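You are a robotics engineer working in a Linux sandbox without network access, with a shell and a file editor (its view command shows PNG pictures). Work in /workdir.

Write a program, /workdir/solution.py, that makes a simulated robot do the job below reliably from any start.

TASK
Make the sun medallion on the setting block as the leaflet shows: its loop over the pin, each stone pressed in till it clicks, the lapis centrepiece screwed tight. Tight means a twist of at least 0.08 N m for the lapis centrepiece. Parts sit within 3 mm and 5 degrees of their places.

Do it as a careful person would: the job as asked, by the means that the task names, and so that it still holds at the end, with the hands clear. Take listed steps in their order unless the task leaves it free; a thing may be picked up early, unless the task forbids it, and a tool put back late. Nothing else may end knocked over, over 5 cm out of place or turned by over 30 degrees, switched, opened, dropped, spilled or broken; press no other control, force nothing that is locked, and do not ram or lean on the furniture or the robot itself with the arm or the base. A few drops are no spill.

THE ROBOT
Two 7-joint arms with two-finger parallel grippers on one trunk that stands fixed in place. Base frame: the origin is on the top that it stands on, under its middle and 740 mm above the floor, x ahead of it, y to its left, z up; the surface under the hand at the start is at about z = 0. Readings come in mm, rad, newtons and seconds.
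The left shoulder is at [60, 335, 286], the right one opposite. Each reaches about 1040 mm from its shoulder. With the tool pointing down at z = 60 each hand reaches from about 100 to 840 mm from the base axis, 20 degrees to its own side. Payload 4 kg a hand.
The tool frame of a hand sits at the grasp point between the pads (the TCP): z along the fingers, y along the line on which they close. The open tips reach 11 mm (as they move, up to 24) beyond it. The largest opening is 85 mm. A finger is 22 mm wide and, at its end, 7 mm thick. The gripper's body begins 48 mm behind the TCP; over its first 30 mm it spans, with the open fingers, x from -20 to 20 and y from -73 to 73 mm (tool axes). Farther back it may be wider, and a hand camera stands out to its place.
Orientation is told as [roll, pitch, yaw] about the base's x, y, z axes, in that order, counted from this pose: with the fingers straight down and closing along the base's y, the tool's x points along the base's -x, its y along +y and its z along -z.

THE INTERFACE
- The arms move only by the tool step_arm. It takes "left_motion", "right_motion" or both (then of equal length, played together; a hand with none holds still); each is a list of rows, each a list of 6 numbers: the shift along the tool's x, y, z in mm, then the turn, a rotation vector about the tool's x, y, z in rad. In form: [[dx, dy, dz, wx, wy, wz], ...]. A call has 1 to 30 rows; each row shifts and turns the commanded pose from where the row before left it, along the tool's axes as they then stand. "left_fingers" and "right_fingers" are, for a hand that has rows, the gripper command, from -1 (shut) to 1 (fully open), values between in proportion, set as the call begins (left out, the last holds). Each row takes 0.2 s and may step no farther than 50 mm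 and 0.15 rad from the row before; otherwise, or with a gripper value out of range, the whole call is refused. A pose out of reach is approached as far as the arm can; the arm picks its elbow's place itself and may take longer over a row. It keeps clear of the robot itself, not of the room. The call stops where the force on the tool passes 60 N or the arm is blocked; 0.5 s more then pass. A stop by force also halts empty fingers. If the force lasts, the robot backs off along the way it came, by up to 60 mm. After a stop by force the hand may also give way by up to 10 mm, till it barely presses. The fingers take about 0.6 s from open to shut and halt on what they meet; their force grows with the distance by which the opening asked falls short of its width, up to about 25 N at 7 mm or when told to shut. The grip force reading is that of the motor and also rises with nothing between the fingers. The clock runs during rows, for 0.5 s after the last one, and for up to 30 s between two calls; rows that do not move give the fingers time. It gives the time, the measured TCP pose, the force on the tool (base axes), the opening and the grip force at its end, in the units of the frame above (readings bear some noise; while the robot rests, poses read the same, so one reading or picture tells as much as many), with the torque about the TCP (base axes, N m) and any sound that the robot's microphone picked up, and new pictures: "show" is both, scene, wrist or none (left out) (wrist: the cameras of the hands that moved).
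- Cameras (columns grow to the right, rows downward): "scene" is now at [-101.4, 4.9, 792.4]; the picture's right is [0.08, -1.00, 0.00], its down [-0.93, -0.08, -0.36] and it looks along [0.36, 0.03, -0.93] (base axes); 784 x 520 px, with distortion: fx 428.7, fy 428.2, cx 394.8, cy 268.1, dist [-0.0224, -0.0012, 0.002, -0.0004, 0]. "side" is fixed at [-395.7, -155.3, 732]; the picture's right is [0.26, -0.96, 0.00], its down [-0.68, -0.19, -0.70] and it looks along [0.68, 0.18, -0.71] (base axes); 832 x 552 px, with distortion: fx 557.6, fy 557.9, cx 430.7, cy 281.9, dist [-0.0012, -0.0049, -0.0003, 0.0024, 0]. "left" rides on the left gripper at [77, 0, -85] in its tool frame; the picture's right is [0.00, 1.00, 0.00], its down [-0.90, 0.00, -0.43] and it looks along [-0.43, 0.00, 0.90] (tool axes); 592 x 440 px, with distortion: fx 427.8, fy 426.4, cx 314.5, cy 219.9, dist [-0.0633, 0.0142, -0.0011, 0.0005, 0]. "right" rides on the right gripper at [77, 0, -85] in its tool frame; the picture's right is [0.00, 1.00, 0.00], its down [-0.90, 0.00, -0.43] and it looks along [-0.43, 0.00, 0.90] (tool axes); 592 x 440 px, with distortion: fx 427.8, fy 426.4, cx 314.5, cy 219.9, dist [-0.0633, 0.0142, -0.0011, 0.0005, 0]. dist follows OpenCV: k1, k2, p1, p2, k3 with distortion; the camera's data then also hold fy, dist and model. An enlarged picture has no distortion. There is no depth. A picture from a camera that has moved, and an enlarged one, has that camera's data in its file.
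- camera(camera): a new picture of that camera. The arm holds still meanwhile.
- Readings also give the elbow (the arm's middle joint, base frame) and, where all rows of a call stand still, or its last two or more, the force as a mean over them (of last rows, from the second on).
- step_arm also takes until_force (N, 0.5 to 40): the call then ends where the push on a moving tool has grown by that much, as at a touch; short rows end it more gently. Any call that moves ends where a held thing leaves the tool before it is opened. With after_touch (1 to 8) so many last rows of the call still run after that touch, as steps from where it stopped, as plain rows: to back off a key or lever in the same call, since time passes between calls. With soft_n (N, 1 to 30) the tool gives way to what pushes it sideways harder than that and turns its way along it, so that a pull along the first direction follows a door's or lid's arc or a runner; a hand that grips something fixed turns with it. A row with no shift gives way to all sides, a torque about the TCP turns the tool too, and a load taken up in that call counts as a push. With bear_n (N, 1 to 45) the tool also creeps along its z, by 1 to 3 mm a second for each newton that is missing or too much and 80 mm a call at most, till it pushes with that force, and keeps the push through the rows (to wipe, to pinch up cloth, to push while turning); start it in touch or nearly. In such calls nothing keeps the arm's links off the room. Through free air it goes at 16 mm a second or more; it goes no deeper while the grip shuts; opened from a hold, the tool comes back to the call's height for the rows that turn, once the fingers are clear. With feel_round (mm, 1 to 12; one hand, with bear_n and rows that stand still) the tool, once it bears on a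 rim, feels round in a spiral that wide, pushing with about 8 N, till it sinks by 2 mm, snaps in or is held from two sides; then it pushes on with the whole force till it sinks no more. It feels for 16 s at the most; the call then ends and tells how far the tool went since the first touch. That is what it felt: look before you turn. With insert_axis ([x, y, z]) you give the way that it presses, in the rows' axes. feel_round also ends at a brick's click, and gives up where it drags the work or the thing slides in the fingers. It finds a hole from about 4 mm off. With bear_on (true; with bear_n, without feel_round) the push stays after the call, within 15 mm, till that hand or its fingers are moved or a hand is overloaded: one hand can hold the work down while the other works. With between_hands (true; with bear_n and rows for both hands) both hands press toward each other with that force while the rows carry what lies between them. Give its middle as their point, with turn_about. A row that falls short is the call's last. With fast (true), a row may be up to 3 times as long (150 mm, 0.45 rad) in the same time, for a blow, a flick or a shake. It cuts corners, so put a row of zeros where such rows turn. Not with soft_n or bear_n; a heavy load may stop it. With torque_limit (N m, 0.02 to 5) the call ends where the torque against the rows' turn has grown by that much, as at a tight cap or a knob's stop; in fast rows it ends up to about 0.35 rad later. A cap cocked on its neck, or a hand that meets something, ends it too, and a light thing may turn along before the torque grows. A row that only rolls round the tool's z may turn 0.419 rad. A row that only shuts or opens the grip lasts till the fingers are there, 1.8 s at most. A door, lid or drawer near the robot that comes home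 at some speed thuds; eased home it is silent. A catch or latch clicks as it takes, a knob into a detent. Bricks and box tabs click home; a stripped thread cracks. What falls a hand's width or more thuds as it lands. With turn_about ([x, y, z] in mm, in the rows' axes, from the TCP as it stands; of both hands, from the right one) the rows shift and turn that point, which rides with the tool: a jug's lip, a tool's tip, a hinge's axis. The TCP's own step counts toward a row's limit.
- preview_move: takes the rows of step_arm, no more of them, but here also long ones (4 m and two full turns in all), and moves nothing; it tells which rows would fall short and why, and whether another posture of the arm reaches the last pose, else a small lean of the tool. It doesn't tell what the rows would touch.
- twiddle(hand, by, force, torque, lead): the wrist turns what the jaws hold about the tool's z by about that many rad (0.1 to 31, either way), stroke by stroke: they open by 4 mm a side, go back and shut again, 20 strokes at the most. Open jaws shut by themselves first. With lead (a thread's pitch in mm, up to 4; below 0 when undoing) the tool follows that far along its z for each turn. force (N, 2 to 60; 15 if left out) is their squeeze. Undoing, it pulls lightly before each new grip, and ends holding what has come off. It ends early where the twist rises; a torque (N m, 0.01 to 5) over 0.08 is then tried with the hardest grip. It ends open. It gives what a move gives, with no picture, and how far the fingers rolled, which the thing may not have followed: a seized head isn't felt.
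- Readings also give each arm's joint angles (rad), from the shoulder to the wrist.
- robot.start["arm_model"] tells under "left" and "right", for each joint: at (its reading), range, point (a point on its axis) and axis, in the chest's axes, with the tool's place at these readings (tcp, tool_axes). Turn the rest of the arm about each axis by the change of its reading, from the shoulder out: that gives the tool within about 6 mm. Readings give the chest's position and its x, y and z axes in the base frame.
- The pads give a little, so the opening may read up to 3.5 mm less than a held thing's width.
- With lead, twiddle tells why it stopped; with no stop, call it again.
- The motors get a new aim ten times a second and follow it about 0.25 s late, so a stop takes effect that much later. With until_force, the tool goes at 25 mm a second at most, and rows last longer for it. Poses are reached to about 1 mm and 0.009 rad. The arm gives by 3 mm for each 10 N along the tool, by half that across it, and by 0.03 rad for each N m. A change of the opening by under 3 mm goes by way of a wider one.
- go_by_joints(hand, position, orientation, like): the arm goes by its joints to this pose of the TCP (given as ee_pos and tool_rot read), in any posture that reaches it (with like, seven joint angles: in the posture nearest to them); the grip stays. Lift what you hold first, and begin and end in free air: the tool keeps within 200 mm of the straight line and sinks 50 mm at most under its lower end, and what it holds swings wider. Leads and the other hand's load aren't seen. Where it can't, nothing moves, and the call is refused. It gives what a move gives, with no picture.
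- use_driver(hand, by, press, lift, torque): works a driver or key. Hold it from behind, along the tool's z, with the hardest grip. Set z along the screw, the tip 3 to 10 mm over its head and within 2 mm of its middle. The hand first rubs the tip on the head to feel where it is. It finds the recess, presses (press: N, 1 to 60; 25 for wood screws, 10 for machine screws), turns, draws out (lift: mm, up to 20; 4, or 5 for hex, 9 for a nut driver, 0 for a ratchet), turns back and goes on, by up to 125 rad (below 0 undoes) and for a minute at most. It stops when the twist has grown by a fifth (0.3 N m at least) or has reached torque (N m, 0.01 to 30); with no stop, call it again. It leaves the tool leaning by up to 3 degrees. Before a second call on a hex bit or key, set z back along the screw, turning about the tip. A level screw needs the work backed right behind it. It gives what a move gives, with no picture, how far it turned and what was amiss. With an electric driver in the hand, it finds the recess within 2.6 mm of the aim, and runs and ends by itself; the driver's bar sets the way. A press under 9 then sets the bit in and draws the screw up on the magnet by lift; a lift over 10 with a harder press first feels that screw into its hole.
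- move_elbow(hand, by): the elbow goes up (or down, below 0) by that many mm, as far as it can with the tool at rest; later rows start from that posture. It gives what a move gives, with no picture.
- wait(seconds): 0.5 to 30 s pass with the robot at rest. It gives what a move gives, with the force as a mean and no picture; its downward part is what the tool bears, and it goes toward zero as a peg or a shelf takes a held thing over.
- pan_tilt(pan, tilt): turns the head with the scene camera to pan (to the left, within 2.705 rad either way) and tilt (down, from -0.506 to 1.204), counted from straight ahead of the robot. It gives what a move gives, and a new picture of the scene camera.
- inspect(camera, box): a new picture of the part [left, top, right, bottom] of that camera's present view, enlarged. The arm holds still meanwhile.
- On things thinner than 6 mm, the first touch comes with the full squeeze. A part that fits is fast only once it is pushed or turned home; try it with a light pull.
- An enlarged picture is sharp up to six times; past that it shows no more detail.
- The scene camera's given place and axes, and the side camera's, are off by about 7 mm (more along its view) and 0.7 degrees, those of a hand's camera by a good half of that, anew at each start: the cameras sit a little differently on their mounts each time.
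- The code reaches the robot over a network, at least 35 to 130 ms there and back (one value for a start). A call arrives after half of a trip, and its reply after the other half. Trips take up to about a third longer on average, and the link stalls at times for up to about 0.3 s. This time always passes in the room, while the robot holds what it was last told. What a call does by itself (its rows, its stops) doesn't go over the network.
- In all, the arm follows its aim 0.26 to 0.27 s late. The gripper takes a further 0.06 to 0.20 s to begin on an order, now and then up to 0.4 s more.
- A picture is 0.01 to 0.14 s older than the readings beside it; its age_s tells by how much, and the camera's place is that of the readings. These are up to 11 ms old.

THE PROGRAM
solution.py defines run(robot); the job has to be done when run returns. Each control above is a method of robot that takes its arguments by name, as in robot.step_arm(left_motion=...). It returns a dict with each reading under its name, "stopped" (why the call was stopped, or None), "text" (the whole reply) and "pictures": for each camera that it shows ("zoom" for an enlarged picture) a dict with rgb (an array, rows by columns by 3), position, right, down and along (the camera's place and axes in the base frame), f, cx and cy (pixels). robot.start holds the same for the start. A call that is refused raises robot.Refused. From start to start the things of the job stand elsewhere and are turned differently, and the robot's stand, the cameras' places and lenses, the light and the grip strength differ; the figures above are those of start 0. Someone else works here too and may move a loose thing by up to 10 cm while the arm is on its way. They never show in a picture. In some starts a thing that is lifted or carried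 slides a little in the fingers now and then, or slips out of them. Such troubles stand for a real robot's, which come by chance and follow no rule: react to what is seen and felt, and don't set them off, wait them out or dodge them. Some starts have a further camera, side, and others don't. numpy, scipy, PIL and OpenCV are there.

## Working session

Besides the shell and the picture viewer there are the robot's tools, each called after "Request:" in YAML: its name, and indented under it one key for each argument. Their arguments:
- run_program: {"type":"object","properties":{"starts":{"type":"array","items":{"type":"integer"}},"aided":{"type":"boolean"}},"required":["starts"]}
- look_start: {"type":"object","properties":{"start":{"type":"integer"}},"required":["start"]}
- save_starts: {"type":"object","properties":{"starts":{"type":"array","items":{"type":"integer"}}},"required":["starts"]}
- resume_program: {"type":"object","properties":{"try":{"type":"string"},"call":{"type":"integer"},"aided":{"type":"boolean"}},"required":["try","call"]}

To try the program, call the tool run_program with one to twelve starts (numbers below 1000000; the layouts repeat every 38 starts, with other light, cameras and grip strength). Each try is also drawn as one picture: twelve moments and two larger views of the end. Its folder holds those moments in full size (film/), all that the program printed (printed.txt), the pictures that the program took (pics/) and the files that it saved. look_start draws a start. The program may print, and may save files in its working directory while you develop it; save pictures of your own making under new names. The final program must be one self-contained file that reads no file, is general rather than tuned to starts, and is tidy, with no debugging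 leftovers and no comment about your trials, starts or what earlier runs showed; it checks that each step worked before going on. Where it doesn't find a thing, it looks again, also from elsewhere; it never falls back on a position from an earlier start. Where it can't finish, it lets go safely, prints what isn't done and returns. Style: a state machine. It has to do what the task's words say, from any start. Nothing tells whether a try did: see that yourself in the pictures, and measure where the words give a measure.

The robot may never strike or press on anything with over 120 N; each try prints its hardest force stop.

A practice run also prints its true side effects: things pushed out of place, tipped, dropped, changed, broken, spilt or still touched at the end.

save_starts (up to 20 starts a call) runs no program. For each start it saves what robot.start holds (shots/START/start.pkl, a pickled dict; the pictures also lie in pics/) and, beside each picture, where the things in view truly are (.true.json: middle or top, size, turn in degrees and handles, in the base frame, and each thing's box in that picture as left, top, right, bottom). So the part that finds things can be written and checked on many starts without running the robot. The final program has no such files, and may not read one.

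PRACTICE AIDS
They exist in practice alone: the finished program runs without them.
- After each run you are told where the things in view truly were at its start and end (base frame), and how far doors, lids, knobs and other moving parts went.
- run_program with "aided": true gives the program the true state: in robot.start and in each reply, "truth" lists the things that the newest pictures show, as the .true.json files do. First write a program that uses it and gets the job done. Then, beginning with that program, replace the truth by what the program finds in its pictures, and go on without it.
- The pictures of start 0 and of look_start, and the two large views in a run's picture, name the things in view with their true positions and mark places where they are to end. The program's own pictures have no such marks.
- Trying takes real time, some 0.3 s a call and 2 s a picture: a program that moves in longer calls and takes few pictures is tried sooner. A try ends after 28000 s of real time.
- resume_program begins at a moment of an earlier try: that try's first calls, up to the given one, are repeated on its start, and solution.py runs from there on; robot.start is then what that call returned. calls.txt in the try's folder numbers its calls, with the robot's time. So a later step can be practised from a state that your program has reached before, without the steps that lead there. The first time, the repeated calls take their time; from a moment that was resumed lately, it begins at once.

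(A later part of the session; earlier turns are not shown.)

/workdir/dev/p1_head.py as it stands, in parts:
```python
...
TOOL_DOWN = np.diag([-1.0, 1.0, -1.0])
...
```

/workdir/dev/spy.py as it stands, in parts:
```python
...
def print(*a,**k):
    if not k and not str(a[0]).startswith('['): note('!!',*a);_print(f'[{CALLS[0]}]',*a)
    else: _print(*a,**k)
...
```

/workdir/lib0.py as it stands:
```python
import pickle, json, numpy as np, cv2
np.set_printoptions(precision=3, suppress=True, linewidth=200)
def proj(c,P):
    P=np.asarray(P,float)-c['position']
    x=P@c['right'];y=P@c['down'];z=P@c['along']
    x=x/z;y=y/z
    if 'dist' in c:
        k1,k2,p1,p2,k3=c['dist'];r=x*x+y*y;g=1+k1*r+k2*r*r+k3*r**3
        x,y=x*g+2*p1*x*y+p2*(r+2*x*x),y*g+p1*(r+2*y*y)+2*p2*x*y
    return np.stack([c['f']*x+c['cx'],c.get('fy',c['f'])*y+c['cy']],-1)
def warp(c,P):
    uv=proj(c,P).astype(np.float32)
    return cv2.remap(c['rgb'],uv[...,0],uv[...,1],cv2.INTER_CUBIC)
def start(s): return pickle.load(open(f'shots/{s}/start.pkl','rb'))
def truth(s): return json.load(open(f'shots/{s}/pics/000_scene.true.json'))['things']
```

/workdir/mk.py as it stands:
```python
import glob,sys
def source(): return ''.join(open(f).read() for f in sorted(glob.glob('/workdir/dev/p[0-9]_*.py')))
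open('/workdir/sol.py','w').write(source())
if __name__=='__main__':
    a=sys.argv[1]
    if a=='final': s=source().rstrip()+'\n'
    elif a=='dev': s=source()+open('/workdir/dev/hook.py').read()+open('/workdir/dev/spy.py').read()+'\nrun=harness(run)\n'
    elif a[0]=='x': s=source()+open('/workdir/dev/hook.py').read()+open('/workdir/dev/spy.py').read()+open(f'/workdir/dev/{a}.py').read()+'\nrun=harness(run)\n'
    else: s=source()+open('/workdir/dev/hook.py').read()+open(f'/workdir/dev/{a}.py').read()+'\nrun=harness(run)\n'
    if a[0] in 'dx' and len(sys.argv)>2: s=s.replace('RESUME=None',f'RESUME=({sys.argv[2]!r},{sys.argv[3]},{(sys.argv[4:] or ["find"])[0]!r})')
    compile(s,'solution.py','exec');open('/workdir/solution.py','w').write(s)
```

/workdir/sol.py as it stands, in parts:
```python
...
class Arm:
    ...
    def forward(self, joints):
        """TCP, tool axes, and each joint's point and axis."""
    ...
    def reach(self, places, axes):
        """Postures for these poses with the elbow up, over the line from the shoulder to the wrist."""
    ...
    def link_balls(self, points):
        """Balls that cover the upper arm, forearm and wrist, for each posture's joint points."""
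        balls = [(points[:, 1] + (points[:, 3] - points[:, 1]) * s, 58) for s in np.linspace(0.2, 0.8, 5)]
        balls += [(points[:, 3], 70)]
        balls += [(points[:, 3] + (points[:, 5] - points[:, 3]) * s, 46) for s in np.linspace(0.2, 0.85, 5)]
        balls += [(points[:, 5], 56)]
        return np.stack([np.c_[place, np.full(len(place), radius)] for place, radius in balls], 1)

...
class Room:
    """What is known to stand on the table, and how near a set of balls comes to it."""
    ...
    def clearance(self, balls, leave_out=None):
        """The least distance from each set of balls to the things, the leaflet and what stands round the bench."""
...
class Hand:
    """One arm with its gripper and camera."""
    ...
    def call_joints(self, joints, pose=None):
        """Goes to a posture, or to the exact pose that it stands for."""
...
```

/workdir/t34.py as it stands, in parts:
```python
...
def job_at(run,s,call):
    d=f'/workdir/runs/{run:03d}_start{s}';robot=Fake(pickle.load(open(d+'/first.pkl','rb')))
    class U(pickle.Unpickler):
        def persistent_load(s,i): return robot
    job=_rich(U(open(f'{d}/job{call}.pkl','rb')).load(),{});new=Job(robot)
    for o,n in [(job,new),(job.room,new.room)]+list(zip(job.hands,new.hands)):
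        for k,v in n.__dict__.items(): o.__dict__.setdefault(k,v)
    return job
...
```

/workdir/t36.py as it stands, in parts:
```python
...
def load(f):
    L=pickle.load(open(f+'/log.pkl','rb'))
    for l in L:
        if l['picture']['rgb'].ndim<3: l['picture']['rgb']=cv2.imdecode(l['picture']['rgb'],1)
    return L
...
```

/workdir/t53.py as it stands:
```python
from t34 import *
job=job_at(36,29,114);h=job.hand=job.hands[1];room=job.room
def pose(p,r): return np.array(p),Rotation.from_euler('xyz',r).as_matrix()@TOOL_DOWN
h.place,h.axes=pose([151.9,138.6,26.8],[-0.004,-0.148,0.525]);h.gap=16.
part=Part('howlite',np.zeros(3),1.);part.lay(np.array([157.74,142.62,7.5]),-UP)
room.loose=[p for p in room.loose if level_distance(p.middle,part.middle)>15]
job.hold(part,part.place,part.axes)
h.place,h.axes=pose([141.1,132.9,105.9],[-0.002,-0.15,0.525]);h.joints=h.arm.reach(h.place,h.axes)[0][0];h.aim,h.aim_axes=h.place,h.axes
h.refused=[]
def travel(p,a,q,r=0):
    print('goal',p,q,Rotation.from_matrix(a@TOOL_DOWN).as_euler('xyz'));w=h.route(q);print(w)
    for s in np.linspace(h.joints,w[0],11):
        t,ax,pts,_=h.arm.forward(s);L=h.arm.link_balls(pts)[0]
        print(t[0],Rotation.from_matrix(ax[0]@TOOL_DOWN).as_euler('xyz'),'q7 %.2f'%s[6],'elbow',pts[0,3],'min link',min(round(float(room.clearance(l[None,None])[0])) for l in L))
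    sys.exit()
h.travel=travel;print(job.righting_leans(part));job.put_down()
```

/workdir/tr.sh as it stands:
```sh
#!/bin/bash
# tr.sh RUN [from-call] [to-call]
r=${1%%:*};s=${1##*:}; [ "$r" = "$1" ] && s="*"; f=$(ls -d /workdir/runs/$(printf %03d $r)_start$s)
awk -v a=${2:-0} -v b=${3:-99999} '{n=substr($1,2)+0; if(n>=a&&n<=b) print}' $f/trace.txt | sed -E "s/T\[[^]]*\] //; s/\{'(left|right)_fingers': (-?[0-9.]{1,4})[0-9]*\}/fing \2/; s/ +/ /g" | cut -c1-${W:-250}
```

```bash
cd /workdir && W=330 ./tr.sh 36:29 110 135; grep -il "leant" runs/*/trace.txt runs/*/printed.txt 2>/dev/null | head; ls runs/036_start29 | head -30
```

```text
[110] go_by r t223.9 p[308.6, 213.4, 92.0] r[0.031, 0.576, -1.035] F[-0.1, -0.4, 0.8] g0.0/35.6 q7 0.778 stopped (right hand): the arm was blocked (upper arm on something outside); the commanded pose is now the measured one ['the right upper arm leant on something, up to 40 N', 'hardest press of base, trunk or arm so far: 35 N',
[111] go_by r t228.3 p[140.1, 133.2, 106.2] r[0.0, -0.154, 0.527] F[-0.3, -0.6, -0.1] g0.0/35.4 q7 2.047 ['hardest press of base, trunk or arm so far: 35 N', 'stops so far: 1']
[111] !! Setback: the right arm met something
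[111] == recover ('howlite', 67.5)
[112] step_ r t230.1 p[140.2, 133.2, 106.0] r[0.0, -0.154, 0.525] F[-0.4, 0.9, 1.1] g0.0/35.6 q7 2.046 fing -1.0 ['hardest press of base, trunk or arm so far: 35 N', 'stops so far: 1']
[114] step_ r t233.4 p[140.1, 132.8, 115.4] r[0.002, -0.154, 0.525] F[-0.1, 0.2, -0.1] g0.0/35.5 q7 2.049 ['hardest press of base, trunk or arm so far: 35 N', 'stops so far: 1']
[114] == look_from_head ('howlite', 67.5) False
[115] go_by r t237.5 p[185.6, -298.3, 439.7] r[0.0, 0.0, -0.782] F[-0.1, -0.5, 0.0] g0.0/35.2 q7 1.988 ['hardest press of base, trunk or arm so far: 35 N', 'stops so far: 1']
[116] pic 28 head
[116] > find_leaflet [368.08 -43.75 0. ] -45.1
[116] > find_gems ((carnelian [155.68 220.35 0. ]) (amethyst [ 156.44 -180.94 0. ]) (amethyst [278.06 128.36 0. ]) (lapis [340.54 137.32 0. ]) (turquoise [ 187.09 -107.5 0. ]) (turquoise [239.5 -63. 0. ]) (howlite [ 4. -144. 0.]) (howlite [357.42 156.25 0. ]))
[116] == approach ('howlite', 67.5)
[116] > choose_grip left [ 4. -144. 29.38] [ 0. 0. -45.] gap 27.0
[117] go_by l t245.9 p[3.3, -144.0, 109.1] r[0.002, -0.005, -0.785] F[0.1, 0.0, 0.3] g27.1/0.1 q7 2.183 ['hardest press of base, trunk or arm so far: 35 N', 'stops so far: 1']
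[118] pic 29 look_round
[118] > find_gems ((howlite [ 5.47 -140.27 0. ]))
[118] > choose_grip left [ 5.47 -140.27 29.38] [ 0. 0. -45.] gap 27.0
[118] == grasp ('howlite', 67.5)
[119] step_ l t248.0 p[5.4, -140.2, 49.2] r[0.002, -0.003, -0.785] F[-0.5, 0.2, 0.5] g27.1/0.2 q7 2.178 fing -0.36 ['hardest press of base, trunk or arm so far: 35 N', 'stops so far: 1']
[120] pic 30 examine
[120] > pose_gem ([ 4.67 -139.47 7.5 ] [0. 0. 1.] 0.608 howlite)
[121] step_ l t251.6 p[4.7, -139.6, 29.1] r[0.002, -0.005, -0.785] F[-0.3, 0.6, 0.2] g27.1/0.0 q7 2.169 {'until_force': 4.0} ['hardest press of base, trunk or arm so far: 35 N', 'stops so far: 1']
[122] step_ l t253.7 p[4.8, -139.6, 29.2] r[-0.005, 0.001, -0.785] F[-0.1, 0.6, -0.3] g15.6/43.6 q7 2.178 fing -1.0 ['hardest press of base, trunk or arm so far: 35 N', 'stops so far: 1']
[123] step_ l t255.6 p[5.1, -139.8, 108.8] r[-0.003, 0.002, -0.783] F[0.1, -0.2, -0.4] g15.6/44.1 q7 2.203 ['hardest press of base, trunk or arm so far: 35 N', 'stops so far: 1']
[123] == carry_gem ('howlite', 67.5)
[124] go_by l t261.5 p[316.8, 34.1, 109.3] r[0.002, 0.002, 1.838] F[-0.4, -0.7, 0.6] g15.6/44.0 q7 0.442 ['hardest press of base, trunk or arm so far: 35 N', 'stops so far: 1']
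[124] == press_stone ('howlite', 67.5)
[125] step_ l t263.1 p[317.2, 34.6, 87.6] r[0.002, 0.002, 1.836] F[0.8, -1.1, -0.4] g15.6/43.9 q7 0.442 ['hardest press of base, trunk or arm so far: 35 N', 'stops so far: 1']
[126] pic 31 misfit
[126] > fit_plate ([283.55 20.74 46. ] [ 0. 0. -44.75] 0.638)
[126] > fit_gem ([317.13 33.78 65.9 ] 0.48)
[126] > misfit [-0.01 1.03 0. ]
[127] step_ l t264.4 p[317.4, 35.7, 85.6] r[0.002, 0.002, 1.836] F[0.0, 0.3, -0.1] g15.6/44.3 q7 0.442 ['hardest press of base, trunk or arm so far: 35 N', 'stops so far: 1']
[128] step_ l t266.2 p[316.9, 35.4, 78.2] r[0.002, 0.002, 1.836] F[0.2, -0.2, -0.3] g15.6/43.8 q7 0.44 {'until_force': 6.0} stopped in row 7 (left hand): touch ['heard: snap', 'hardest press of base, trunk or arm so far: 35 N', 'stops so far: 1']
[128] > foot_height 3.00
[129] step_ l t268.2 p[316.9, 35.4, 78.2] r[0.002, 0.002, 1.836] F[0.8, 0.4, 0.0] g22.4/0.0 q7 0.44 fing -0.48 ['hardest press of base, trunk or arm so far: 35 N', 'stops so far: 1']
[130] step_ l t269.4 p[316.7, 36.1, 109.9] r[0.0, 0.002, 1.836] F[-0.7, -0.5, 0.9] g22.4/0.1 q7 0.44 ['hardest press of base, trunk or arm so far: 35 N', 'stops so far: 1']
[130] == approach ('lapis', None)
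[130] > choose_grip left [332.28 132.27 26.44] [ 0. 0. 75.] gap 39.0
[131] step_ l t271.7 p[316.8, 35.8, 109.1] r[0.0, 0.002, 1.836] F[-0.4, 0.0, -0.2] g39.7/0.0 q7 0.44 fing -0.08 ['hardest press of base, trunk or arm so far: 35 N', 'stops so far: 1']
[132] go_by l t274.6 p[332.6, 132.6, 106.4] r[0.0, 0.002, 1.309] F[-0.3, 0.8, -0.1] g39.7/0.1 q7 1.187 ['hardest press of base, trunk or arm so far: 35 N', 'stops so far: 1']
[133] pic 32 look_round
[133] > find_gems ((amethyst [275.85 128.98 0. ]) (lapis [335.87 138.2 0. ]) (howlite [352.36 156.75 0. ]))
[133] > choose_grip left [335.87 138.2 26.44] [ 0. 0. 75.] gap 39.0
[133] == grasp ('lapis', None)
[134] step_ l t276.5 p[335.4, 138.4, 58.5] r[0.0, 0.0, 1.311] F[0.7, 0.1, -0.3] g39.7/0.0 q7 1.19 fing -0.08 ['hardest press of base, trunk or arm so far: 35 N', 'stops so far: 1']
[135] pic 33 examine
[135] > pose_gem ([335.07 136.38 10. ] [0. 0. 1.] 1.027 lapis)
runs/024_start16/trace.txt
runs/036_start29/trace.txt
runs/036_start59/trace.txt
runs/004_start10/printed.txt
calls.txt
film
film.png
first.pkl
job114.pkl
job130.pkl
job145.pkl
job147.pkl
job149.pkl
job151.pkl
job153.pkl
job173.pkl
job191.pkl
job204.pkl
job206.pkl
job229.pkl
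job31.pkl
job49.pkl
job64.pkl
job67.pkl
job82.pkl
job94.pkl
job96.pkl
log.pkl
pics
printed.txt
solution.py
trace.txt
```

```bash
cd /workdir && for r in 036_start59 024_start16; do echo == $r; grep -n -m1 -B7 -A3 "leant" runs/$r/trace.txt | cut -c1-330; done; sed -n 100,112p runs/036_start29/calls.txt | cut -c1-400
```

```text
== 036_start59
320-[178]   go_by l t372.8 p[139.3, -181.6, 109.9] r[0.0, 0.004, -0.119] F[0.0, 0.0, 0.8] T[0.02, -0.05, -0.01] g15.4/37.3 q7 1.873   
321-[179]   go_by l t378.0 p[139.1, -164.4, 254.0] r[0.187, 0.831, 1.294] F[-0.4, -0.6, 0.7] T[-0.02, 0.01, 0.04] g15.4/37.6 q7 0.389   
322-[180]   go_by l t380.6 p[140.6, -163.6, 105.0] r[-0.002, 1.0, 1.047] F[1.3, 0.6, -0.5] T[-0.04, 0.02, -0.02] g15.4/38.1 q7 0.36   
323-[181]   step_ l t381.9 p[141.3, -163.6, 36.7] r[-0.002, 1.002, 1.047] F[-0.2, -0.3, 0.2] T[0.0, 0.01, 0.01] g0.0/29.9 q7 0.503   
324-[181] !! Setback: the howlite left the fingers
325-[181] == recover ('howlite', 67.5)
326-[182]   step_ l t382.7 p[141.1, -163.5, 36.7] r[-0.004, 1.0, 1.047] F[-0.5, -0.3, 0.4] T[-0.02, 0.02, 0.01] g0.0/30.5 q7 0.504 {'left_fingers': -1.0} stopped in row 1 (left hand): the held thing left the tool; the commanded pose is now the measured one 
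327:[184]   step_ l t387.6 p[162.3, -114.3, 76.6] r[-0.009, 1.0, 1.024] F[-0.1, -0.5, -0.3] T[0.0, -0.04, 0.01] g0.0/30.1 q7 0.389  stopped in row 9 (left hand): the arm was blocked (upper arm on something outside); the commanded pose is now the measured one ['the left upper arm leant on something, up to 53 N', 'hardest press of
328-[184] == peer_at ('howlite', 67.5) [ 145.8 -185.1    0. ]
329-[185]   go_by l t390.7 p[139.5, -164.1, 254.2] r[0.187, 0.832, 1.293] F[0.6, 0.9, 0.4] T[-0.01, -0.01, -0.01] g0.0/30.6 q7 0.408   ['the left upper arm leant on something, up to 12 N', 'hardest press of base, trunk or arm so far: 52 N', 'stops so far: 1']
330-[186]   go_by l t393.5 p[162.2, -114.3, 77.0] r[-0.01, 1.002, 1.028] F[0.3, -1.0, 1.4] T[-0.01, 0.0, -0.01] g0.0/30.8 q7 0.415   ['hardest press of base, trunk or arm so far: 52 N', 'stops so far: 1']
== 024_start16
448-[227]   step_ l t417.7 p[224.6, -95.1, 46.9] r[0.002, -0.15, 0.768] F[0.6, 0.2, 0.3] T[0.01, -0.01, -0.02] g26.4/0.1 q7 0.969 {'left_fingers': -0.3647058823529412}  
449-[228]    pic 63 examine
450-[228]      > pose_gem ([232.55 -87.2    8.  ] [-0.72 -0.69  0.  ] 0.913 turquoise)
451-[229]   step_ l t421.3 p[227.8, -92.1, 27.3] r[0.002, -0.148, 0.766] F[-0.5, 0.6, 0.3] T[0.0, 0.03, 0.0] g26.4/0.0 q7 0.965 {'until_force': 4.0}  
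452-[230]   step_ l t423.3 p[227.8, -92.1, 27.4] r[0.002, -0.15, 0.768] F[0.5, 0.6, -0.2] T[0.02, 0.01, 0.03] g15.9/24.2 q7 0.965 {'left_fingers': -1.0}  
453-[231]   step_ l t425.1 p[219.5, -100.5, 106.2] r[0.002, -0.149, 0.768] F[-0.4, -1.1, 0.3] T[0.02, -0.03, 0.05] g15.9/23.5 q7 0.988   
454-[231] == put_down ('turquoise', -112.5)
455:[232]   go_by l t432.1 p[349.7, -75.3, 160.7] r[-0.155, 1.145, 0.355] F[0.3, 0.6, -0.3] T[0.03, -0.02, 0.02] g15.9/24.4 q7 2.473   ['the left forearm leant on something, up to 6 N']
456-[233]   go_by l t433.2 p[352.4, -82.1, 137.6] r[-0.14, 1.126, 0.377] F[0.5, -0.2, 0.3] T[0.0, -0.01, -0.01] g15.9/23.7 q7 2.47  stopped (left hand): the arm was blocked (forearm on something outside); the commanded pose is now the measured one ['the left forearm leant on something, up to 98 N', 'hardest press of base, trunk 
457-[233] !! Setback: the left arm was stopped: stopped (left hand): the arm was blocked (forearm on something outside); the commanded pose is now the measured one
458-[233] == recover ('turquoise', -112.5)
100 204.3 s step_arm
101 204.3 s inspect
102 206.5 s step_arm
103 208.1 s go_by_joints
104 208.1 s camera
105 210.1 s step_arm
106 210.1 s inspect
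107 214.8 s step_arm
108 217.0 s step_arm
109 218.7 s step_arm
110 223.9 s go_by_joints
111 228.3 s go_by_joints
112 230.1 s step_arm
```

```bash
cd /workdir && cat dev/hook.py | head -70; cat t34.py; ls runs/036_start59/film runs/036_start59/*.pkl
```

```text
# ======== development harness (not part of the final program)
import pickle, sys, time, traceback, re
np.set_printoptions(precision=2, suppress=True, linewidth=200)
LOG=[];TRACE=[];CALLS=[0]
_vi=View.__init__
def _init(self,picture,*a,**k):
    _vi(self,picture,*a,**k);self.picture=picture
View.__init__=_init
_look=Hand.look
def _lk(self,*a,**k):
    v=_look(self,*a,**k)
    p=dict(v.picture);p['rgb']=cv2.imencode('.png',p['rgb'])[1]
    LOG.append(dict(tag=sys._getframe(1).f_code.co_name,call=CALLS[0],hand=self.name,place=self.place,axes=self.axes,gap=self.gap,picture=p,mount=self.mount.copy(),calibrated=self.calibrated,truth=Proxy.truth))
    note('   pic',len(LOG)-1,LOG[-1]['tag'])
    return v
Hand.look=_lk
def note(*a):
    TRACE.append(f'[{CALLS[0]}] '+' '.join(f'{x:.2f}' if isinstance(x,(float,np.floating)) else str(x) for x in a))
def say(*a):
    note(*a);print(TRACE[-1])
class Proxy:
    truth=None
    def __init__(s,r): s.r=r;s.start=r.start;s.Refused=r.Refused;Proxy.truth=r.start.get('truth');s.t=0
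    def __getattr__(s,n):
        f=getattr(s.r,n)
        def g(**k):
            CALLS[0]+=1
            try: st=f(**k)
            except s.Refused as e: note(n,'REFUSED',e);raise
            if st.get('truth'): Proxy.truth=st['truth']
            h=k.get('hand') or ('left' if 'left_motion' in k else 'right' if 'right_motion' in k else None)
            if h and h+'_ee_pos' in st:
                s.t=st['time_s']
                ex=[l for l in st['text'].split('\n') if l and not re.match(r'(time_s|(left|right)_(ee_pos|tool_rot|force|mean force|wrist_torque|finger_gap|finger_force|joint angles|elbow)|(left|right) joints allow[^:]*|chest position|chest axes|head pan, tilt): [-0-9., \[\]]*$',l) and l!=st['stopped']]
                o={a:b for a,b in k.items() if a not in('hand','position','orientation','like','left_motion','right_motion')}
                note(f"  {n[:5]} {h[0]} t{st['time_s']} p{st[h+'_ee_pos']} r{st[h+'_tool_rot']} F{st[h+'_force']} T{st[h+'_wrist_torque']} g{st[h+'_finger_gap']}/{st[h+'_finger_force']} q7 {st[h+'_joint angles'][6]}"+(f" {st[h+'_joint angles']} el{st[h+'_elbow']}" if n=='twiddle' else ''),o or '',(st['stopped'] or '').replace('the force on the tool changed by as much as was asked; the commanded pose now lies on the row\'s line, as far along as the tool got','touch'),ex or '')
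            return st
        return g
def dump():
    pickle.dump(LOG,open('log.pkl','wb'));open('trace.txt','w').write('\n'.join(TRACE)+'\n')
def harness(f):
    def run(robot):
        t0=time.time();p=Proxy(robot)
        try: f(p)
        except Exception: traceback.print_exc(file=sys.stdout)
        finally: dump();print(f'calls {CALLS[0]} pics {len(LOG)} sim {p.t} real {time.time()-t0:.0f} cpu {time.process_time():.0f}')
    return run
def keep(name,room,*hands,**more):
    pickle.dump(dict(room={k:((v.foot,v.facing) if k=='leaflet' else v) for k,v in room.__dict__.items()},hands={h.name:dict(mount=h.mount,calibrated=h.calibrated,parked=h.parked,aim=h.aim,aim_axes=h.aim_axes,load=h.load) for h in hands},more=more),open(f'{name}.pkl','wb'));say('kept',name,'at call',CALLS[0])
def pair(robot,room):
    L,R=Hand(robot,'left',room),Hand(robot,'right',room);L.other,R.other=R,L;return L,R
def restore(robot,path,first):
    d=pickle.load(open(path,'rb'));room=Room();room.__dict__.update(d['room']);room.leaflet=Leaflet(*room.leaflet)
    st=pickle.load(open(first,'rb'));pics=st['pictures'];st.update(robot.start);st['pictures']=pics;robot.start=st
    L,R=pair(robot,room)
    for h in(L,R): h.__dict__.update(d['hands'][h.name])
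    return room,L,R,d['more']
import mk,pickle,sys,glob
import sol
from sol import *
from t11 import Fake
np.set_printoptions(precision=2,suppress=True,linewidth=200)
def _rich(o,memo):
    if isinstance(o,dict) and '__class' in o:
        if id(o) not in memo:
            x=memo[id(o)]=object.__new__(getattr(sol,o['__class']));x.__dict__.update({k:_rich(v,memo) for k,v in o.items() if k!='__class'});x.views=[]
        return memo[id(o)]
    if isinstance(o,list): return [_rich(v,memo) for v in o]
    return o
def job_at(run,s,call):
    d=f'/workdir/runs/{run:03d}_start{s}';robot=Fake(pickle.load(open(d+'/first.pkl','rb')))
    class U(pickle.Unpickler):
        def persistent_load(s,i): return robot
    job=_rich(U(open(f'{d}/job{call}.pkl','rb')).load(),{});new=Job(robot)
    for o,n in [(job,new),(job.room,new.room)]+list(zip(job.hands,new.hands)):
        for k,v in n.__dict__.items(): o.__dict__.setdefault(k,v)
    return job
if __name__=='__main__':
    job=job_at(24,0,84)
    for p in job.room.loose: print(p.kind,p.place,p.doubt,p.sightings)
    job.steps.pop(0)
    p=[p for p in job.room.loose if p.kind=='howlite' and p.place[0]<0]
    for p in p:
        print(job.choose_grip(p))
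runs/036_start59/first.pkl
runs/036_start59/job101.pkl
runs/036_start59/job113.pkl
runs/036_start59/job130.pkl
runs/036_start59/job134.pkl
runs/036_start59/job153.pkl
runs/036_start59/job184.pkl
runs/036_start59/job190.pkl
runs/036_start59/job208.pkl
runs/036_start59/job221.pkl
runs/036_start59/job223.pkl
runs/036_start59/job238.pkl
runs/036_start59/job255.pkl
runs/036_start59/job269.pkl
runs/036_start59/job273.pkl
runs/036_start59/job288.pkl
runs/036_start59/job292.pkl
runs/036_start59/job294.pkl
runs/036_start59/job296.pkl
runs/036_start59/job298.pkl
runs/036_start59/job304.pkl
runs/036_start59/job306.pkl
runs/036_start59/job308.pkl
runs/036_start59/job31.pkl
runs/036_start59/job311.pkl
runs/036_start59/job315.pkl
runs/036_start59/job317.pkl
runs/036_start59/job319.pkl
runs/036_start59/job323.pkl
runs/036_start59/job326.pkl
runs/036_start59/job330.pkl
runs/036_start59/job334.pkl
runs/036_start59/job339.pkl
runs/036_start59/job345.pkl
runs/036_start59/job352.pkl
runs/036_start59/job355.pkl
runs/036_start59/job369.pkl
runs/036_start59/job377.pkl
runs/036_start59/job379.pkl
runs/036_start59/job381.pkl
runs/036_start59/job383.pkl
runs/036_start59/job390.pkl
runs/036_start59/job393.pkl
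runs/036_start59/job396.pkl
runs/036_start59/job398.pkl
runs/036_start59/job400.pkl
runs/036_start59/job402.pkl
runs/036_start59/job405.pkl
runs/036_start59/job407.pkl
runs/036_start59/job410.pkl
runs/036_start59/job412.pkl
runs/036_start59/job416.pkl
runs/036_start59/job421.pkl
runs/036_start59/job424.pkl
runs/036_start59/job428.pkl
runs/036_start59/job433.pkl
runs/036_start59/job437.pkl
runs/036_start59/job44.pkl
runs/036_start59/job442.pkl
runs/036_start59/job448.pkl
runs/036_start59/job451.pkl
runs/036_start59/job455.pkl
runs/036_start59/job458.pkl
runs/036_start59/job460.pkl
runs/036_start59/job463.pkl
runs/036_start59/job467.pkl
runs/036_start59/job471.pkl
runs/036_start59/job475.pkl
runs/036_start59/job479.pkl
runs/036_start59/job481.pkl
runs/036_start59/job485.pkl
runs/036_start59/job489.pkl
runs/036_start59/job492.pkl
runs/036_start59/job494.pkl
runs/036_start59/job50.pkl
runs/036_start59/job501.pkl
runs/036_start59/job52.pkl
runs/036_start59/job70.pkl
runs/036_start59/job85.pkl
runs/036_start59/job87.pkl
runs/036_start59/log.pkl

runs/036_start59/film:
00_0s.png
01_39s.png
02_91s.png
03_147s.png
04_211s.png
05_296s.png
06_452s.png
07_629s.png
08_751s.png
09_881s.png
10_1093s.png
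11_1182s.png
```

```bash
cd /workdir && cat > solution.py <<'E'
from PIL import Image
def run(robot):
    s=robot.start
    for h in ('left','right'): print(h,s[h+'_ee_pos'],s[h+'_tool_rot'],s[h+'_joint angles'],s[h+'_elbow'])
    print(s['text'][-500:])
E
sed -n 178,187p runs/036_start59/calls.txt
```

```text
178 378.0 s go_by_joints
179 380.6 s go_by_joints
180 381.9 s step_arm
181 382.7 s step_arm
182 385.2 s wait
183 387.6 s step_arm
184 390.7 s go_by_joints
185 393.5 s go_by_joints
186 396.6 s go_by_joints
187 401.1 s go_by_joints
```

Request:
resume_program:
  try: "036_start59"
  call: 184

```text
start 59: the program ran to its end; ended at 393 s after 0 calls; force stops 0; side effects: none; picture: runs/037_start59/film.png
truly, at the start (base frame, mm): brass sun plate middle [104.0, 193.0, 10.0], turned 179.0 degrees; carnelian stone middle [139.0, -136.0, 7.0], turned -177.0 degrees; carnelian stone middle [216.0, -92.0, 7.0], turned 35.0 degrees; howlite stone middle [-75.0, -202.0, 7.0], turned -111.0 degrees; howlite stone middle [91.0, -43.0, 7.0], turned -138.0 degrees; turquoise stone middle [226.0, -137.0, 7.0], turned -61.0 degrees; turquoise stone middle [239.0, -293.0, 7.0], turned 73.0 degrees; amethyst stone middle [186.0, -212.0, 7.0], turned -22.0 degrees; amethyst stone middle [202.0, 115.0, 7.0], turned 32.0 degrees; lapis centrepiece middle [-65.0, 64.0, 10.0], turned 24.0 degrees; leaflet middle [380.0, 14.0, 133.0], turned -87.0 degrees
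truly, at the end (base frame, mm): brass sun plate middle [185.0, 16.0, 56.0], turned -90.0 degrees; carnelian stone middle [218.0, 30.0, 56.0], turned -109.0 degrees; carnelian stone middle [216.0, -92.0, 7.0], turned 35.0 degrees; howlite stone middle [-75.0, -202.0, 7.0], turned -111.0 degrees; howlite stone middle [130.0, -178.0, 8.0], turned 118.0 degrees; turquoise stone middle [226.0, -137.0, 7.0], turned -61.0 degrees; turquoise stone middle [239.0, -293.0, 7.0], turned 73.0 degrees; amethyst stone middle [186.0, -212.0, 7.0], turned -22.0 degrees; amethyst stone middle [202.0, 115.0, 7.0], turned 32.0 degrees; lapis centrepiece middle [-65.0, 64.0, 10.0], turned 24.0 degrees; leaflet middle [380.0, 14.0, 133.0], turned -87.0 degrees
left [139.5, -164.0, 254.6] [0.178, 0.832, 1.293] [0.113, 0.787, -1.395, 2.025, 0.44, 0.326, 0.379] [354.4, 306.3, 588.9]
right [174.4, -392.2, 440.0] [0.0, 0.0, -1.539] [-0.286, -0.433, 0.093, 1.74, 0.04, 1.831, 1.984] [-111.0, -285.0, 669.4]
6.3, 588.9]
right_ee_pos: [174.4, -392.2, 440.0]
right_tool_rot: [0.0, 0.0, -1.539]
right_force: [0.3, 0.6, 1.0]
right_wrist_torque: [-0.03, -0.02, 0.02]
right_finger_gap: 27.5
right_finger_force: 0.0
right_joint angles: [-0.286, -0.433, 0.093, 1.74, 0.04, 1.831, 1.984]
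right_elbow: [-111.0, -285.0, 669.4]
chest position: [0.0, -0.1, 285.9]
chest axes: [[1.0, 0.0, 0.0], [0.0, 1.0, 0.0], [0.0, 0.0, 1.0]]
head pan, tilt: [0.0, 1.199]
hardest press of base, trunk or arm so far: 71 N
stops so far: 1
```

```bash
cd /workdir && python3 mk.py final && grep -n "BENCH_\|SHELVES\|NEIGHBOUR" dev/p1_head.py && cat > t54.py <<'E'
from t34 import *
job=job_at(36,59,184);h=job.hands[0];room=job.room
q=np.array([0.113, 0.787, -1.395, 2.025, 0.44, 0.326, 0.379])
def show(q):
    t,ax,pts,_=h.arm.forward(q);L=h.arm.link_balls(pts)[0]
    print(q,t[0],'elbow',pts[0,3],[round(float(room.clearance(l[None,None])[0])) for l in L])
print(room.block,room.block_turn,h.arm.low,h.arm.high)
show(q);show(h.joints)
print(h.visited)
def pose(p,r): return np.array(p),Rotation.from_euler('xyz',r).as_matrix()@TOOL_DOWN
p,a=pose([140.6, -163.6, 105.0],[-0.002, 1.0, 1.047])
show(h.arm.reach(p,a)[0][0])
for v in h.visited: show(v)
E
python3 t54.py
```

```text
49:BENCH_FRONT, BENCH_BACK, BENCH_HALF = -485.0, 312.0, 600.0
50:SHELVES_FRONT, NEIGHBOUR_TOP = -170.0, 300.0
[185.05  15.05  46.  ] 0.0037425534061421573 [-3.05 -2.2  -3.05  0.03 -3.05 -2.04 -3.05] [3.05 2.2  3.05 2.53 3.05 2.04 3.05]
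[ 0.11  0.79 -1.4   2.02  0.44  0.33  0.38] [ 139.7  -164.09  254.67] elbow [352.93 307.42 587.41] [223, 204, 186, 167, 143, 73, 117, 133, 149, 165, 173, 170]
[ 0.16  1.12 -0.84  2.25  1.14 -0.29  0.39] [ 163.05 -114.57   76.87] elbow [433.71 276.46 472.  ] [198, 161, 124, 88, 79, -8, 44, 67, 31, 33, 38, 32]
[array([1.63, 0.66, 0.15, 1.64, 0.07, 0.81, 1.85]), array([ 1.41,  0.69, -0.  ,  1.53,  0.  ,  0.92,  1.99]), array([1.62, 0.66, 0.14, 1.63, 0.07, 0.81, 1.85]), array([ 1.44,  0.69,  0.04,  1.53, -0.03,  0.92,  1.87]), array([ 0.12,  0.79, -1.4 ,  2.02,  0.43,  0.34,  0.39]), array([ 0.31,  1.04, -0.87,  2.2 ,  0.98, -0.3 ,  0.36])]
[ 0.32  1.03 -0.85  2.2   1.   -0.32  0.33] [ 140.6 -163.6  105. ] elbow [402.17 224.46 507.15] [207, 177, 147, 118, 104, 24, 75, 96, 71, 74, 77, 70]
[1.63 0.66 0.15 1.64 0.07 0.81 1.85] [ 119.16 -175.97  105.45] elbow [ 49.1   71.99 618.26] [279, 305, 332, 359, 385, 378, 397, 393, 378, 362, 345, 319]
[ 1.41  0.69 -0.    1.53  0.    0.92  1.99] [ 139.1  -182.12  109.81] elbow [107.68  65.95 610.18] [268, 286, 304, 323, 339, 319, 337, 332, 324, 307, 290, 265]
[1.62 0.66 0.14 1.63 0.07 0.81 1.85] [ 120.73 -177.32  106.14] elbow [ 52.41  71.25 617.78] [278, 304, 330, 357, 383, 374, 394, 390, 376, 359, 342, 317]
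[ 1.44  0.69  0.04  1.53 -0.03  0.92  1.87] [ 139.38 -181.37  109.62] elbow [101.63  64.73 610.01] [269, 288, 307, 326, 344, 325, 342, 335, 326, 308, 291, 264]
[ 0.12  0.79 -1.4   2.02  0.43  0.34  0.39] [ 139.55 -164.36  254.09] elbow [354.98 306.59 585.35] [222, 203, 184, 166, 142, 71, 115, 131, 147, 164, 171, 168]
[ 0.31  1.04 -0.87  2.2   0.98 -0.3   0.36] [ 140.26 -163.91  105.3 ] elbow [404.97 226.68 503.83] [206, 176, 145, 115, 102, 21, 72, 94, 69, 73, 76, 70]
```

View /workdir/runs/037_start59/film.png

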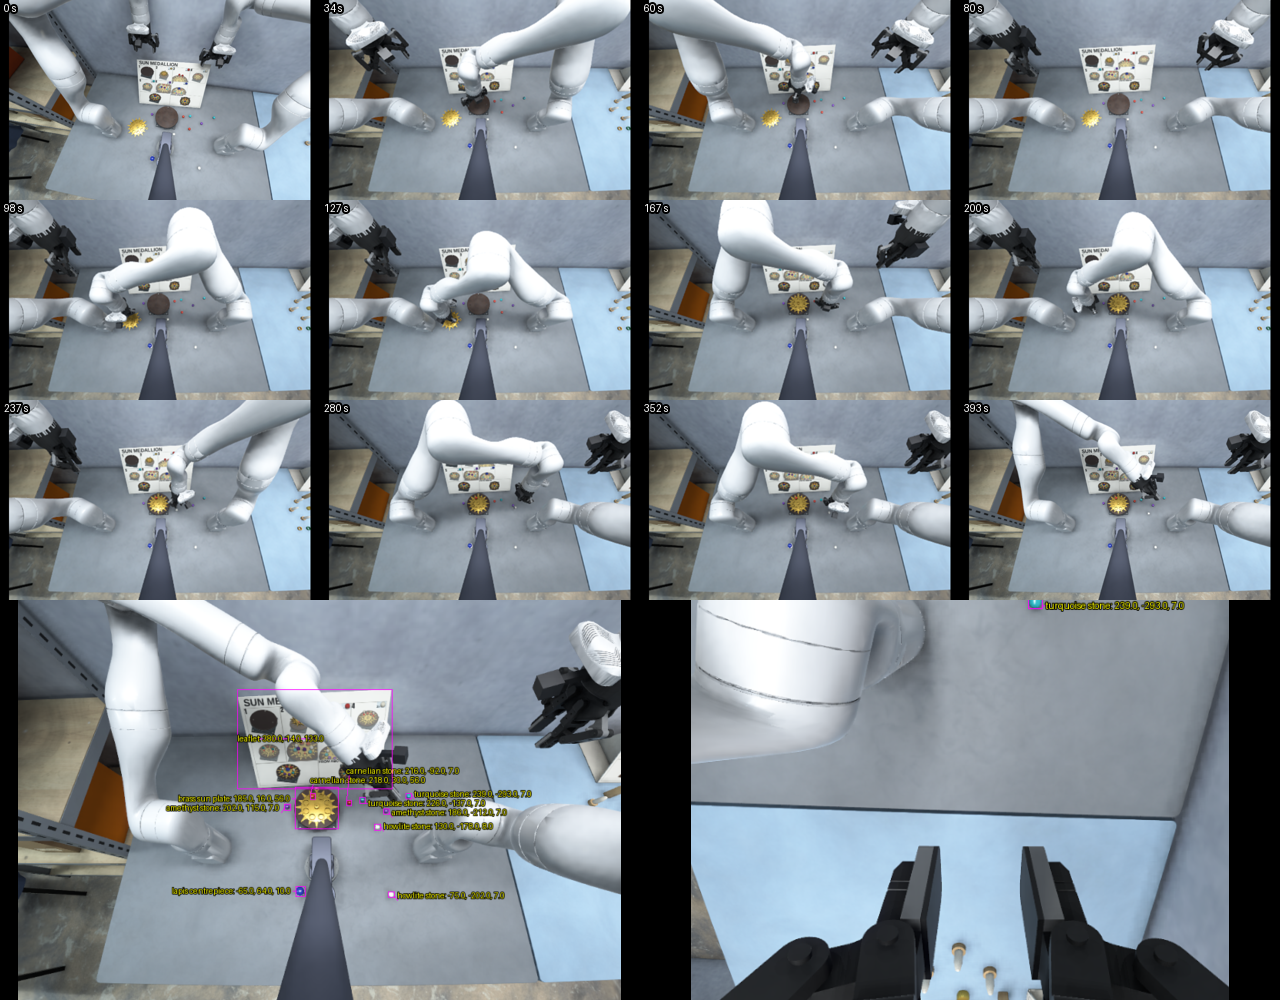

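```bash
cd /workdir && cat > solution.py <<'E'
def run(robot):
    s=robot.start
    for h in ('left','right'): print(h,s[h+'_ee_pos'],s[h+'_tool_rot'],s[h+'_joint angles'],s[h+'_elbow'])
E
python3 t53.py | cut -c1-200
```

```text
[np.float64(1.35), np.float64(1.1475), np.float64(0.999), np.float64(0.8505)]
goal [449.09 181.96 100.51] [ 0.79  0.92 -0.04  2.12  0.23 -1.05  0.01] [-0.    1.15 -2.09]
[array([ 0.78,  0.76, -0.05,  2.14,  0.25, -0.9 ,  0.01]), array([ 0.79,  0.92, -0.04,  2.12,  0.23, -1.05,  0.01])]
[141.1  132.89 105.9 ] [-0.   -0.15  0.53] q7 2.12 elbow [  71.14 -103.68  640.42] min link 137
[171.65 154.16  94.84] [ 0.13 -0.18  0.26] q7 1.91 elbow [ 88.98 -98.63 636.12] min link 135
[203.02 172.41  87.59] [ 0.27 -0.16 -0.  ] q7 1.70 elbow [107.64 -95.1  631.7 ] min link 132
[234.91 187.39  84.15] [ 0.4  -0.09 -0.25] q7 1.49 elbow [126.97 -93.18 627.16] min link 129
[267.04 198.85  84.5 ] [ 0.51  0.03 -0.48] q7 1.28 elbow [146.83 -92.96 622.5 ] min link 126
[299.11 206.58  88.57] [ 0.59  0.19 -0.69] q7 1.06 elbow [167.07 -94.5  617.72] min link 123
[330.87 210.36  96.28] [ 0.63  0.37 -0.88] q7 0.85 elbow [187.52 -97.87 612.83] min link 119
[362.04 209.99 107.52] [ 0.63  0.57 -1.07] q7 0.64 elbow [ 208.02 -103.09  607.82] min link 116
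[392.33 205.25 122.12] [ 0.58  0.78 -1.28] q7 0.43 elbow [ 228.38 -110.19  602.7 ] min link 112
[421.46 195.95 139.88] [ 0.43  0.98 -1.56] q7 0.22 elbow [ 248.45 -119.17  597.47] min link 108
[449.1  181.93 160.54] [ 0.08  1.15 -2.01] q7 0.01 elbow [ 268.02 -130.03  592.13] min link 96
```

Request:
resume_program:
  try: "036_start29"
  call: 110

```text
start 29: the program ran to its end; ended at 224 s after 0 calls; force stops 0; side effects: none; picture: runs/038_start29/film.png
truly, at the start (base frame, mm): brass sun plate middle [380.0, 297.0, 10.0], turned -67.0 degrees; carnelian stone middle [176.0, -38.0, 7.0], turned -38.0 degrees; carnelian stone middle [258.0, 227.0, 7.0], turned -79.0 degrees; howlite stone middle [4.0, -139.0, 7.0], turned 29.0 degrees; howlite stone middle [169.0, 53.0, 7.0], turned -165.0 degrees; turquoise stone middle [186.0, -103.0, 7.0], turned -17.0 degrees; turquoise stone middle [238.0, -60.0, 7.0], turned 61.0 degrees; amethyst stone middle [156.0, -176.0, 7.0], turned -47.0 degrees; amethyst stone middle [276.0, 129.0, 7.0], turned 120.0 degrees; lapis centrepiece middle [335.0, 137.0, 10.0], turned 103.0 degrees; leaflet middle [438.0, -109.0, 133.0], turned -135.0 degrees
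truly, at the end (base frame, mm): brass sun plate middle [284.0, 21.0, 56.0], turned -135.0 degrees; carnelian stone middle [317.0, 7.0, 56.0], turned 176.0 degrees; carnelian stone middle [152.0, 220.0, 8.0], turned -92.0 degrees; howlite stone middle [4.0, -139.0, 7.0], turned 29.0 degrees; howlite stone middle [352.0, 155.0, 7.0], turned -61.0 degrees; turquoise stone middle [186.0, -103.0, 7.0], turned -17.0 degrees; turquoise stone middle [238.0, -60.0, 7.0], turned 61.0 degrees; amethyst stone middle [156.0, -176.0, 7.0], turned -47.0 degrees; amethyst stone middle [276.0, 129.0, 7.0], turned 120.0 degrees; lapis centrepiece middle [335.0, 137.0, 10.0], turned 103.0 degrees; leaflet middle [438.0, -109.0, 133.0], turned -135.0 degrees
left [174.2, 392.2, 440.1] [0.0, 0.002, 1.55] [-0.291, -0.433, 0.093, 1.74, 0.038, 1.833, 1.977] [-109.6, 284.2, 668.7]
right [308.9, 213.2, 92.1] [0.031, 0.576, -1.035] [0.347, 1.054, -0.995, 1.587, 0.555, 0.576, 0.778] [405.0, -213.7, 497.5]
```

```bash
cd /workdir && python3 mk.py final >/dev/null && cat > t55.py <<'E'
from t34 import *
job=job_at(36,29,114);h=job.hands[1]
print(h.refused,h.visited)
for q in h.refused:
    t,ax,pts,_=h.arm.forward(q);print(q,t[0],Rotation.from_matrix(ax[0]@TOOL_DOWN).as_euler('xyz'),pts[0,3])
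E
python3 t55.py
```

```text
[array([ 0.35,  1.05, -0.99,  1.59,  0.56,  0.58,  0.78]), array([ 0.78,  0.76, -0.05,  2.14,  0.25, -0.9 ,  0.01]), array([ 0.79,  0.92, -0.04,  2.12,  0.23, -1.05,  0.01])] [array([ 0.87,  1.06, -0.21,  1.12, -0.36,  1.49,  2.4 ]), array([ 1.34,  0.55, -0.  ,  1.61,  0.01,  0.98,  2.32]), array([ 1.35,  0.63, -0.02,  1.66,  0.02,  0.85,  2.29]), array([1.51, 0.57, 0.05, 1.82, 0.15, 0.68, 2.09]), array([ 0.35,  1.05, -0.99,  1.59,  0.56,  0.58,  0.78]), array([1.49, 0.56, 0.01, 1.82, 0.19, 0.67, 2.05])]
[ 0.35  1.05 -0.99  1.59  0.56  0.58  0.78] [308.24 213.02  92.56] [ 0.03  0.58 -1.03] [ 404.35 -214.43  498.5 ]
[ 0.78  0.76 -0.05  2.14  0.25 -0.9   0.01] [449.1  181.93 160.54] [ 0.08  1.15 -2.01] [ 268.02 -130.03  592.13]
[ 0.79  0.92 -0.04  2.12  0.23 -1.05  0.01] [449.09 181.96 100.51] [ 0.    1.15 -2.09] [298.91 -94.91 540.25]
```

```bash
cd /workdir && python3 - <<'E'
import mk
s=mk.source()+'''
import pickle
def run(robot):
    np.set_printoptions(precision=2,suppress=True,linewidth=200)
    st=pickle.load(open('/workdir/runs/036_start29/first.pkl','rb'));st.update({k:v for k,v in robot.start.items() if k not in('pictures',)});robot.start=st
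    h=Hand(robot,'right',Room())
    goal=np.array([ 0.78,  0.76, -0.05,  2.14,  0.25, -0.9 ,  0.01])
    for q in np.linspace(h.joints,goal,5)[1:]:
        try: h.call_joints(q)
        except robot.Refused as e: print('refused',e)
        print(q,h.joints,h.stopped)
'''
open('solution.py','w').write(s)
E
```

```text
(no output)
```

Request:
resume_program:
  try: "036_start29"
  call: 109

```text
start 29: the program ran to its end; ended at 228 s after 4 calls; force stops 0; side effects: none; picture: runs/039_start29/film.png
truly, at the start (base frame, mm): brass sun plate middle [380.0, 297.0, 10.0], turned -67.0 degrees; carnelian stone middle [176.0, -38.0, 7.0], turned -38.0 degrees; carnelian stone middle [258.0, 227.0, 7.0], turned -79.0 degrees; howlite stone middle [4.0, -139.0, 7.0], turned 29.0 degrees; howlite stone middle [169.0, 53.0, 7.0], turned -165.0 degrees; turquoise stone middle [186.0, -103.0, 7.0], turned -17.0 degrees; turquoise stone middle [238.0, -60.0, 7.0], turned 61.0 degrees; amethyst stone middle [156.0, -176.0, 7.0], turned -47.0 degrees; amethyst stone middle [276.0, 129.0, 7.0], turned 120.0 degrees; lapis centrepiece middle [335.0, 137.0, 10.0], turned 103.0 degrees; leaflet middle [438.0, -109.0, 133.0], turned -135.0 degrees
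truly, at the end (base frame, mm): brass sun plate middle [284.0, 21.0, 56.0], turned -135.0 degrees; carnelian stone middle [317.0, 7.0, 56.0], turned 176.0 degrees; carnelian stone middle [152.0, 220.0, 8.0], turned -92.0 degrees; howlite stone middle [4.0, -139.0, 7.0], turned 29.0 degrees; howlite stone middle [425.0, 232.0, 8.0], turned -134.0 degrees; turquoise stone middle [186.0, -103.0, 7.0], turned -17.0 degrees; turquoise stone middle [238.0, -60.0, 7.0], turned 61.0 degrees; amethyst stone middle [156.0, -176.0, 7.0], turned -47.0 degrees; amethyst stone middle [276.0, 129.0, 7.0], turned 120.0 degrees; lapis centrepiece middle [335.0, 137.0, 10.0], turned 103.0 degrees; leaflet middle [438.0, -109.0, 133.0], turned -135.0 degrees
[1.32 0.62 0.02 1.9  0.18 0.28 1.56] [1.31 0.62 0.   1.9  0.2  0.28 1.54] None
[ 1.14  0.66 -0.01  1.98  0.21 -0.11  1.04] [ 1.14  0.66 -0.    1.98  0.22 -0.11  1.03] None
[ 0.96  0.71 -0.03  2.06  0.23 -0.51  0.53] [ 0.97  0.71 -0.03  2.05  0.22 -0.48  0.56] stopped (right hand): the held thing left the tool; the commanded pose is now the measured one
[ 0.78  0.76 -0.05  2.14  0.25 -0.9   0.01] [ 0.76  0.76 -0.08  2.14  0.24 -0.89  0.03] None
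```

```bash
cd /workdir && cat t17.py t11.py | head -120; nproc
```

```text
import mk,time,sys
from sol import *
from lib0 import start,truth
from t11 import Fake
np.set_printoptions(precision=1,suppress=True,linewidth=200)
def setup(s):
    d=start(s);T=truth(s);r=Fake(d);job=Job(r);room=job.room
    tl=T[-1];f=np.radians(tl['yaw']+90);room.leaflet=Leaflet(np.array(tl['centre'])-radial(f)*96.5,f)
    v=View(d['pictures']['scene']);B=find_block(v,np.array([300,0.]),420)
    G=find_gems(v,np.array([200,0.]),560,1.5);off=[]
    for t in T[1:-1]:
        off+=[p[:2]-t['centre'][:2] for k,p in G if k and t['name'].startswith(k) and level_distance(p,t['centre'])<45]
    room.block=at_height(B[:2]-np.median(off,0),46);room.block_turn=f
    room.loose=[Part(t['name'].split()[0],at_height(t['centre'],0),1.) for t in T[1:-1]]
    p=Part('plate',at_height(T[0]['centre'],0),1.);p.axes=turn(np.radians(T[0]['yaw']+90));room.loose.append(p)
    for h in job.hands[::-1]: h.park();h.calibrated=True
    return job
if __name__=='__main__':
  for s in ([int(a) for a in sys.argv[1:]] or range(38)):
    job=setup(s);room=job.room;out='';t0=time.time()
    while job.steps:
        p=job.candidates()[0];g=job.choose_grip(p)
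        if g is None: out+=f' NONE:{p.kind[:3]}{p.place[:2]}'
        else:
            lean=np.degrees(np.arcsin(abs(g.axes[2,0])));out+=f" {g.hand.name[0]}"+(f"{lean:.0f}{p.place[:2]}" if lean>1 else '')+('t' if g.gap-p.width<7 else '')+('s' if abs((p.place-g.place)@g.axes[:,0])>4 and lean<1 else '')
            h=job.hand=g.hand;h.gap=h.robot.st[h.name+'_finger_gap']=g.gap
            try:
                h.travel(g.place+80*g.back,g.axes,g.joints,80)
                if p.kind!='plate':
                    room.loose.remove(p);h.place,h.axes=g.place,g.axes;h.gap=p.width;job.hold(p,p.place,p.axes);job.check_hold=lambda:None
                    if lean>1: p.place=np.array([0,0,29.]);p.axes=TOOL_DOWN
                    h.robot.st[h.name+'_finger_gap']=p.width
                    out+='P'*(job.carry_gem().__name__=='put_down')
            except Trouble as e: out+=f'<{e}>'
            h.load=np.zeros((0,4))
        if p in room.loose: room.loose.remove(p)
        p.place,p.axes=job.target()
        if p.kind=='plate': room.plate=p
        else: room.fitted.append(p)
        job.steps.pop(0)
    print(s,out,f'{time.time()-t0:.1f}s',flush=True)
import mk,time
from sol import *
from lib0 import start,truth
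np.set_printoptions(precision=1,suppress=True,linewidth=200)
class Fake:
    class Refused(Exception): pass
    def __init__(s,d): s.start=d;s.st=dict(d);s.log=[]
    def go_by_joints(s,hand,position,orientation,like):
        s.log.append((hand,np.array(s.st[hand+'_joint angles']),np.array(like)))
        s.st=dict(s.st);s.st[hand+'_ee_pos']=position;s.st[hand+'_tool_rot']=orientation;s.st[hand+'_joint angles']=like;return s.st
def setup(s):
    d=start(s);T=truth(s);r=Fake(d);room=Room()
    tl=T[-1];f=np.radians(tl['yaw']+90);room.leaflet=Leaflet(np.array(tl['centre'])-radial(f)*96.5,f)
    v=View(d['pictures']['scene']);B=find_block(v,np.array([300,0.]),420)
    G=find_gems(v,np.array([200,0.]),560,1.5);off=[]
    for t in T[1:-1]:
        off+=[p[:2]-t['centre'][:2] for k,p in G if t['name'].startswith(k) and level_distance(p,t['centre'])<45]
    room.block=at_height(B[:2]-np.median(off,0),45);room.block_turn=f
    room.loose=[(t['name'].split()[0],at_height(t['centre'],0)) for t in T[1:-1]]
    room.plate=(at_height(T[0]['centre'],0),np.radians(T[0]['yaw']+90))
    L,R=Hand(r,'left',room),Hand(r,'right',room);L.other,R.other=R,L
    return r,room,L,R
if __name__=='__main__':
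  for s in range(40):
    r,room,L,R=setup(s);t0=time.time()
    c0=[h.room_for(h.joints,others=h.other.balls())[0] for h in(L,R)]
    out=''
    for h in(R,L):
        n=len(r.log)
        try: h.park()
        except Trouble as e: out+=str(e)
        W=np.concatenate([h.between(a,b) for _,a,b in r.log[n:]]);tcp,_,P,_=h.arm.forward(W)
        out+=f" {h.name} legs {len(r.log)-n} zmin {tcp[:,2].min()-tcp[0,2]:.0f} |y| tcp {abs(tcp[0,1]):.0f}>{abs(tcp[:,1]).max():.0f} elb {abs(P[0,3,1]):.0f}>{abs(P[:,3,1]).max():.0f}"
    P=np.array([p for k,p in room.loose])
    dl=[(room.leaflet.foot-p)@room.leaflet.back for p in P if abs((p-room.leaflet.foot)@room.leaflet.side)<230]
    print(s,np.array(c0),out,f"| blk {room.block[:2]} leaf {(room.leaflet.foot-room.block)@room.leaflet.back:.0f} gem-blk {level_distance(P,room.block).min():.0f} gem-leaf {min(dl):.0f} gg {np.sort(level_distance(P[:,None],P),1)[:,1].min():.0f} pl-blk {level_distance(room.plate[0],room.block):.0f} {time.time()-t0:.1f}s")
2
```

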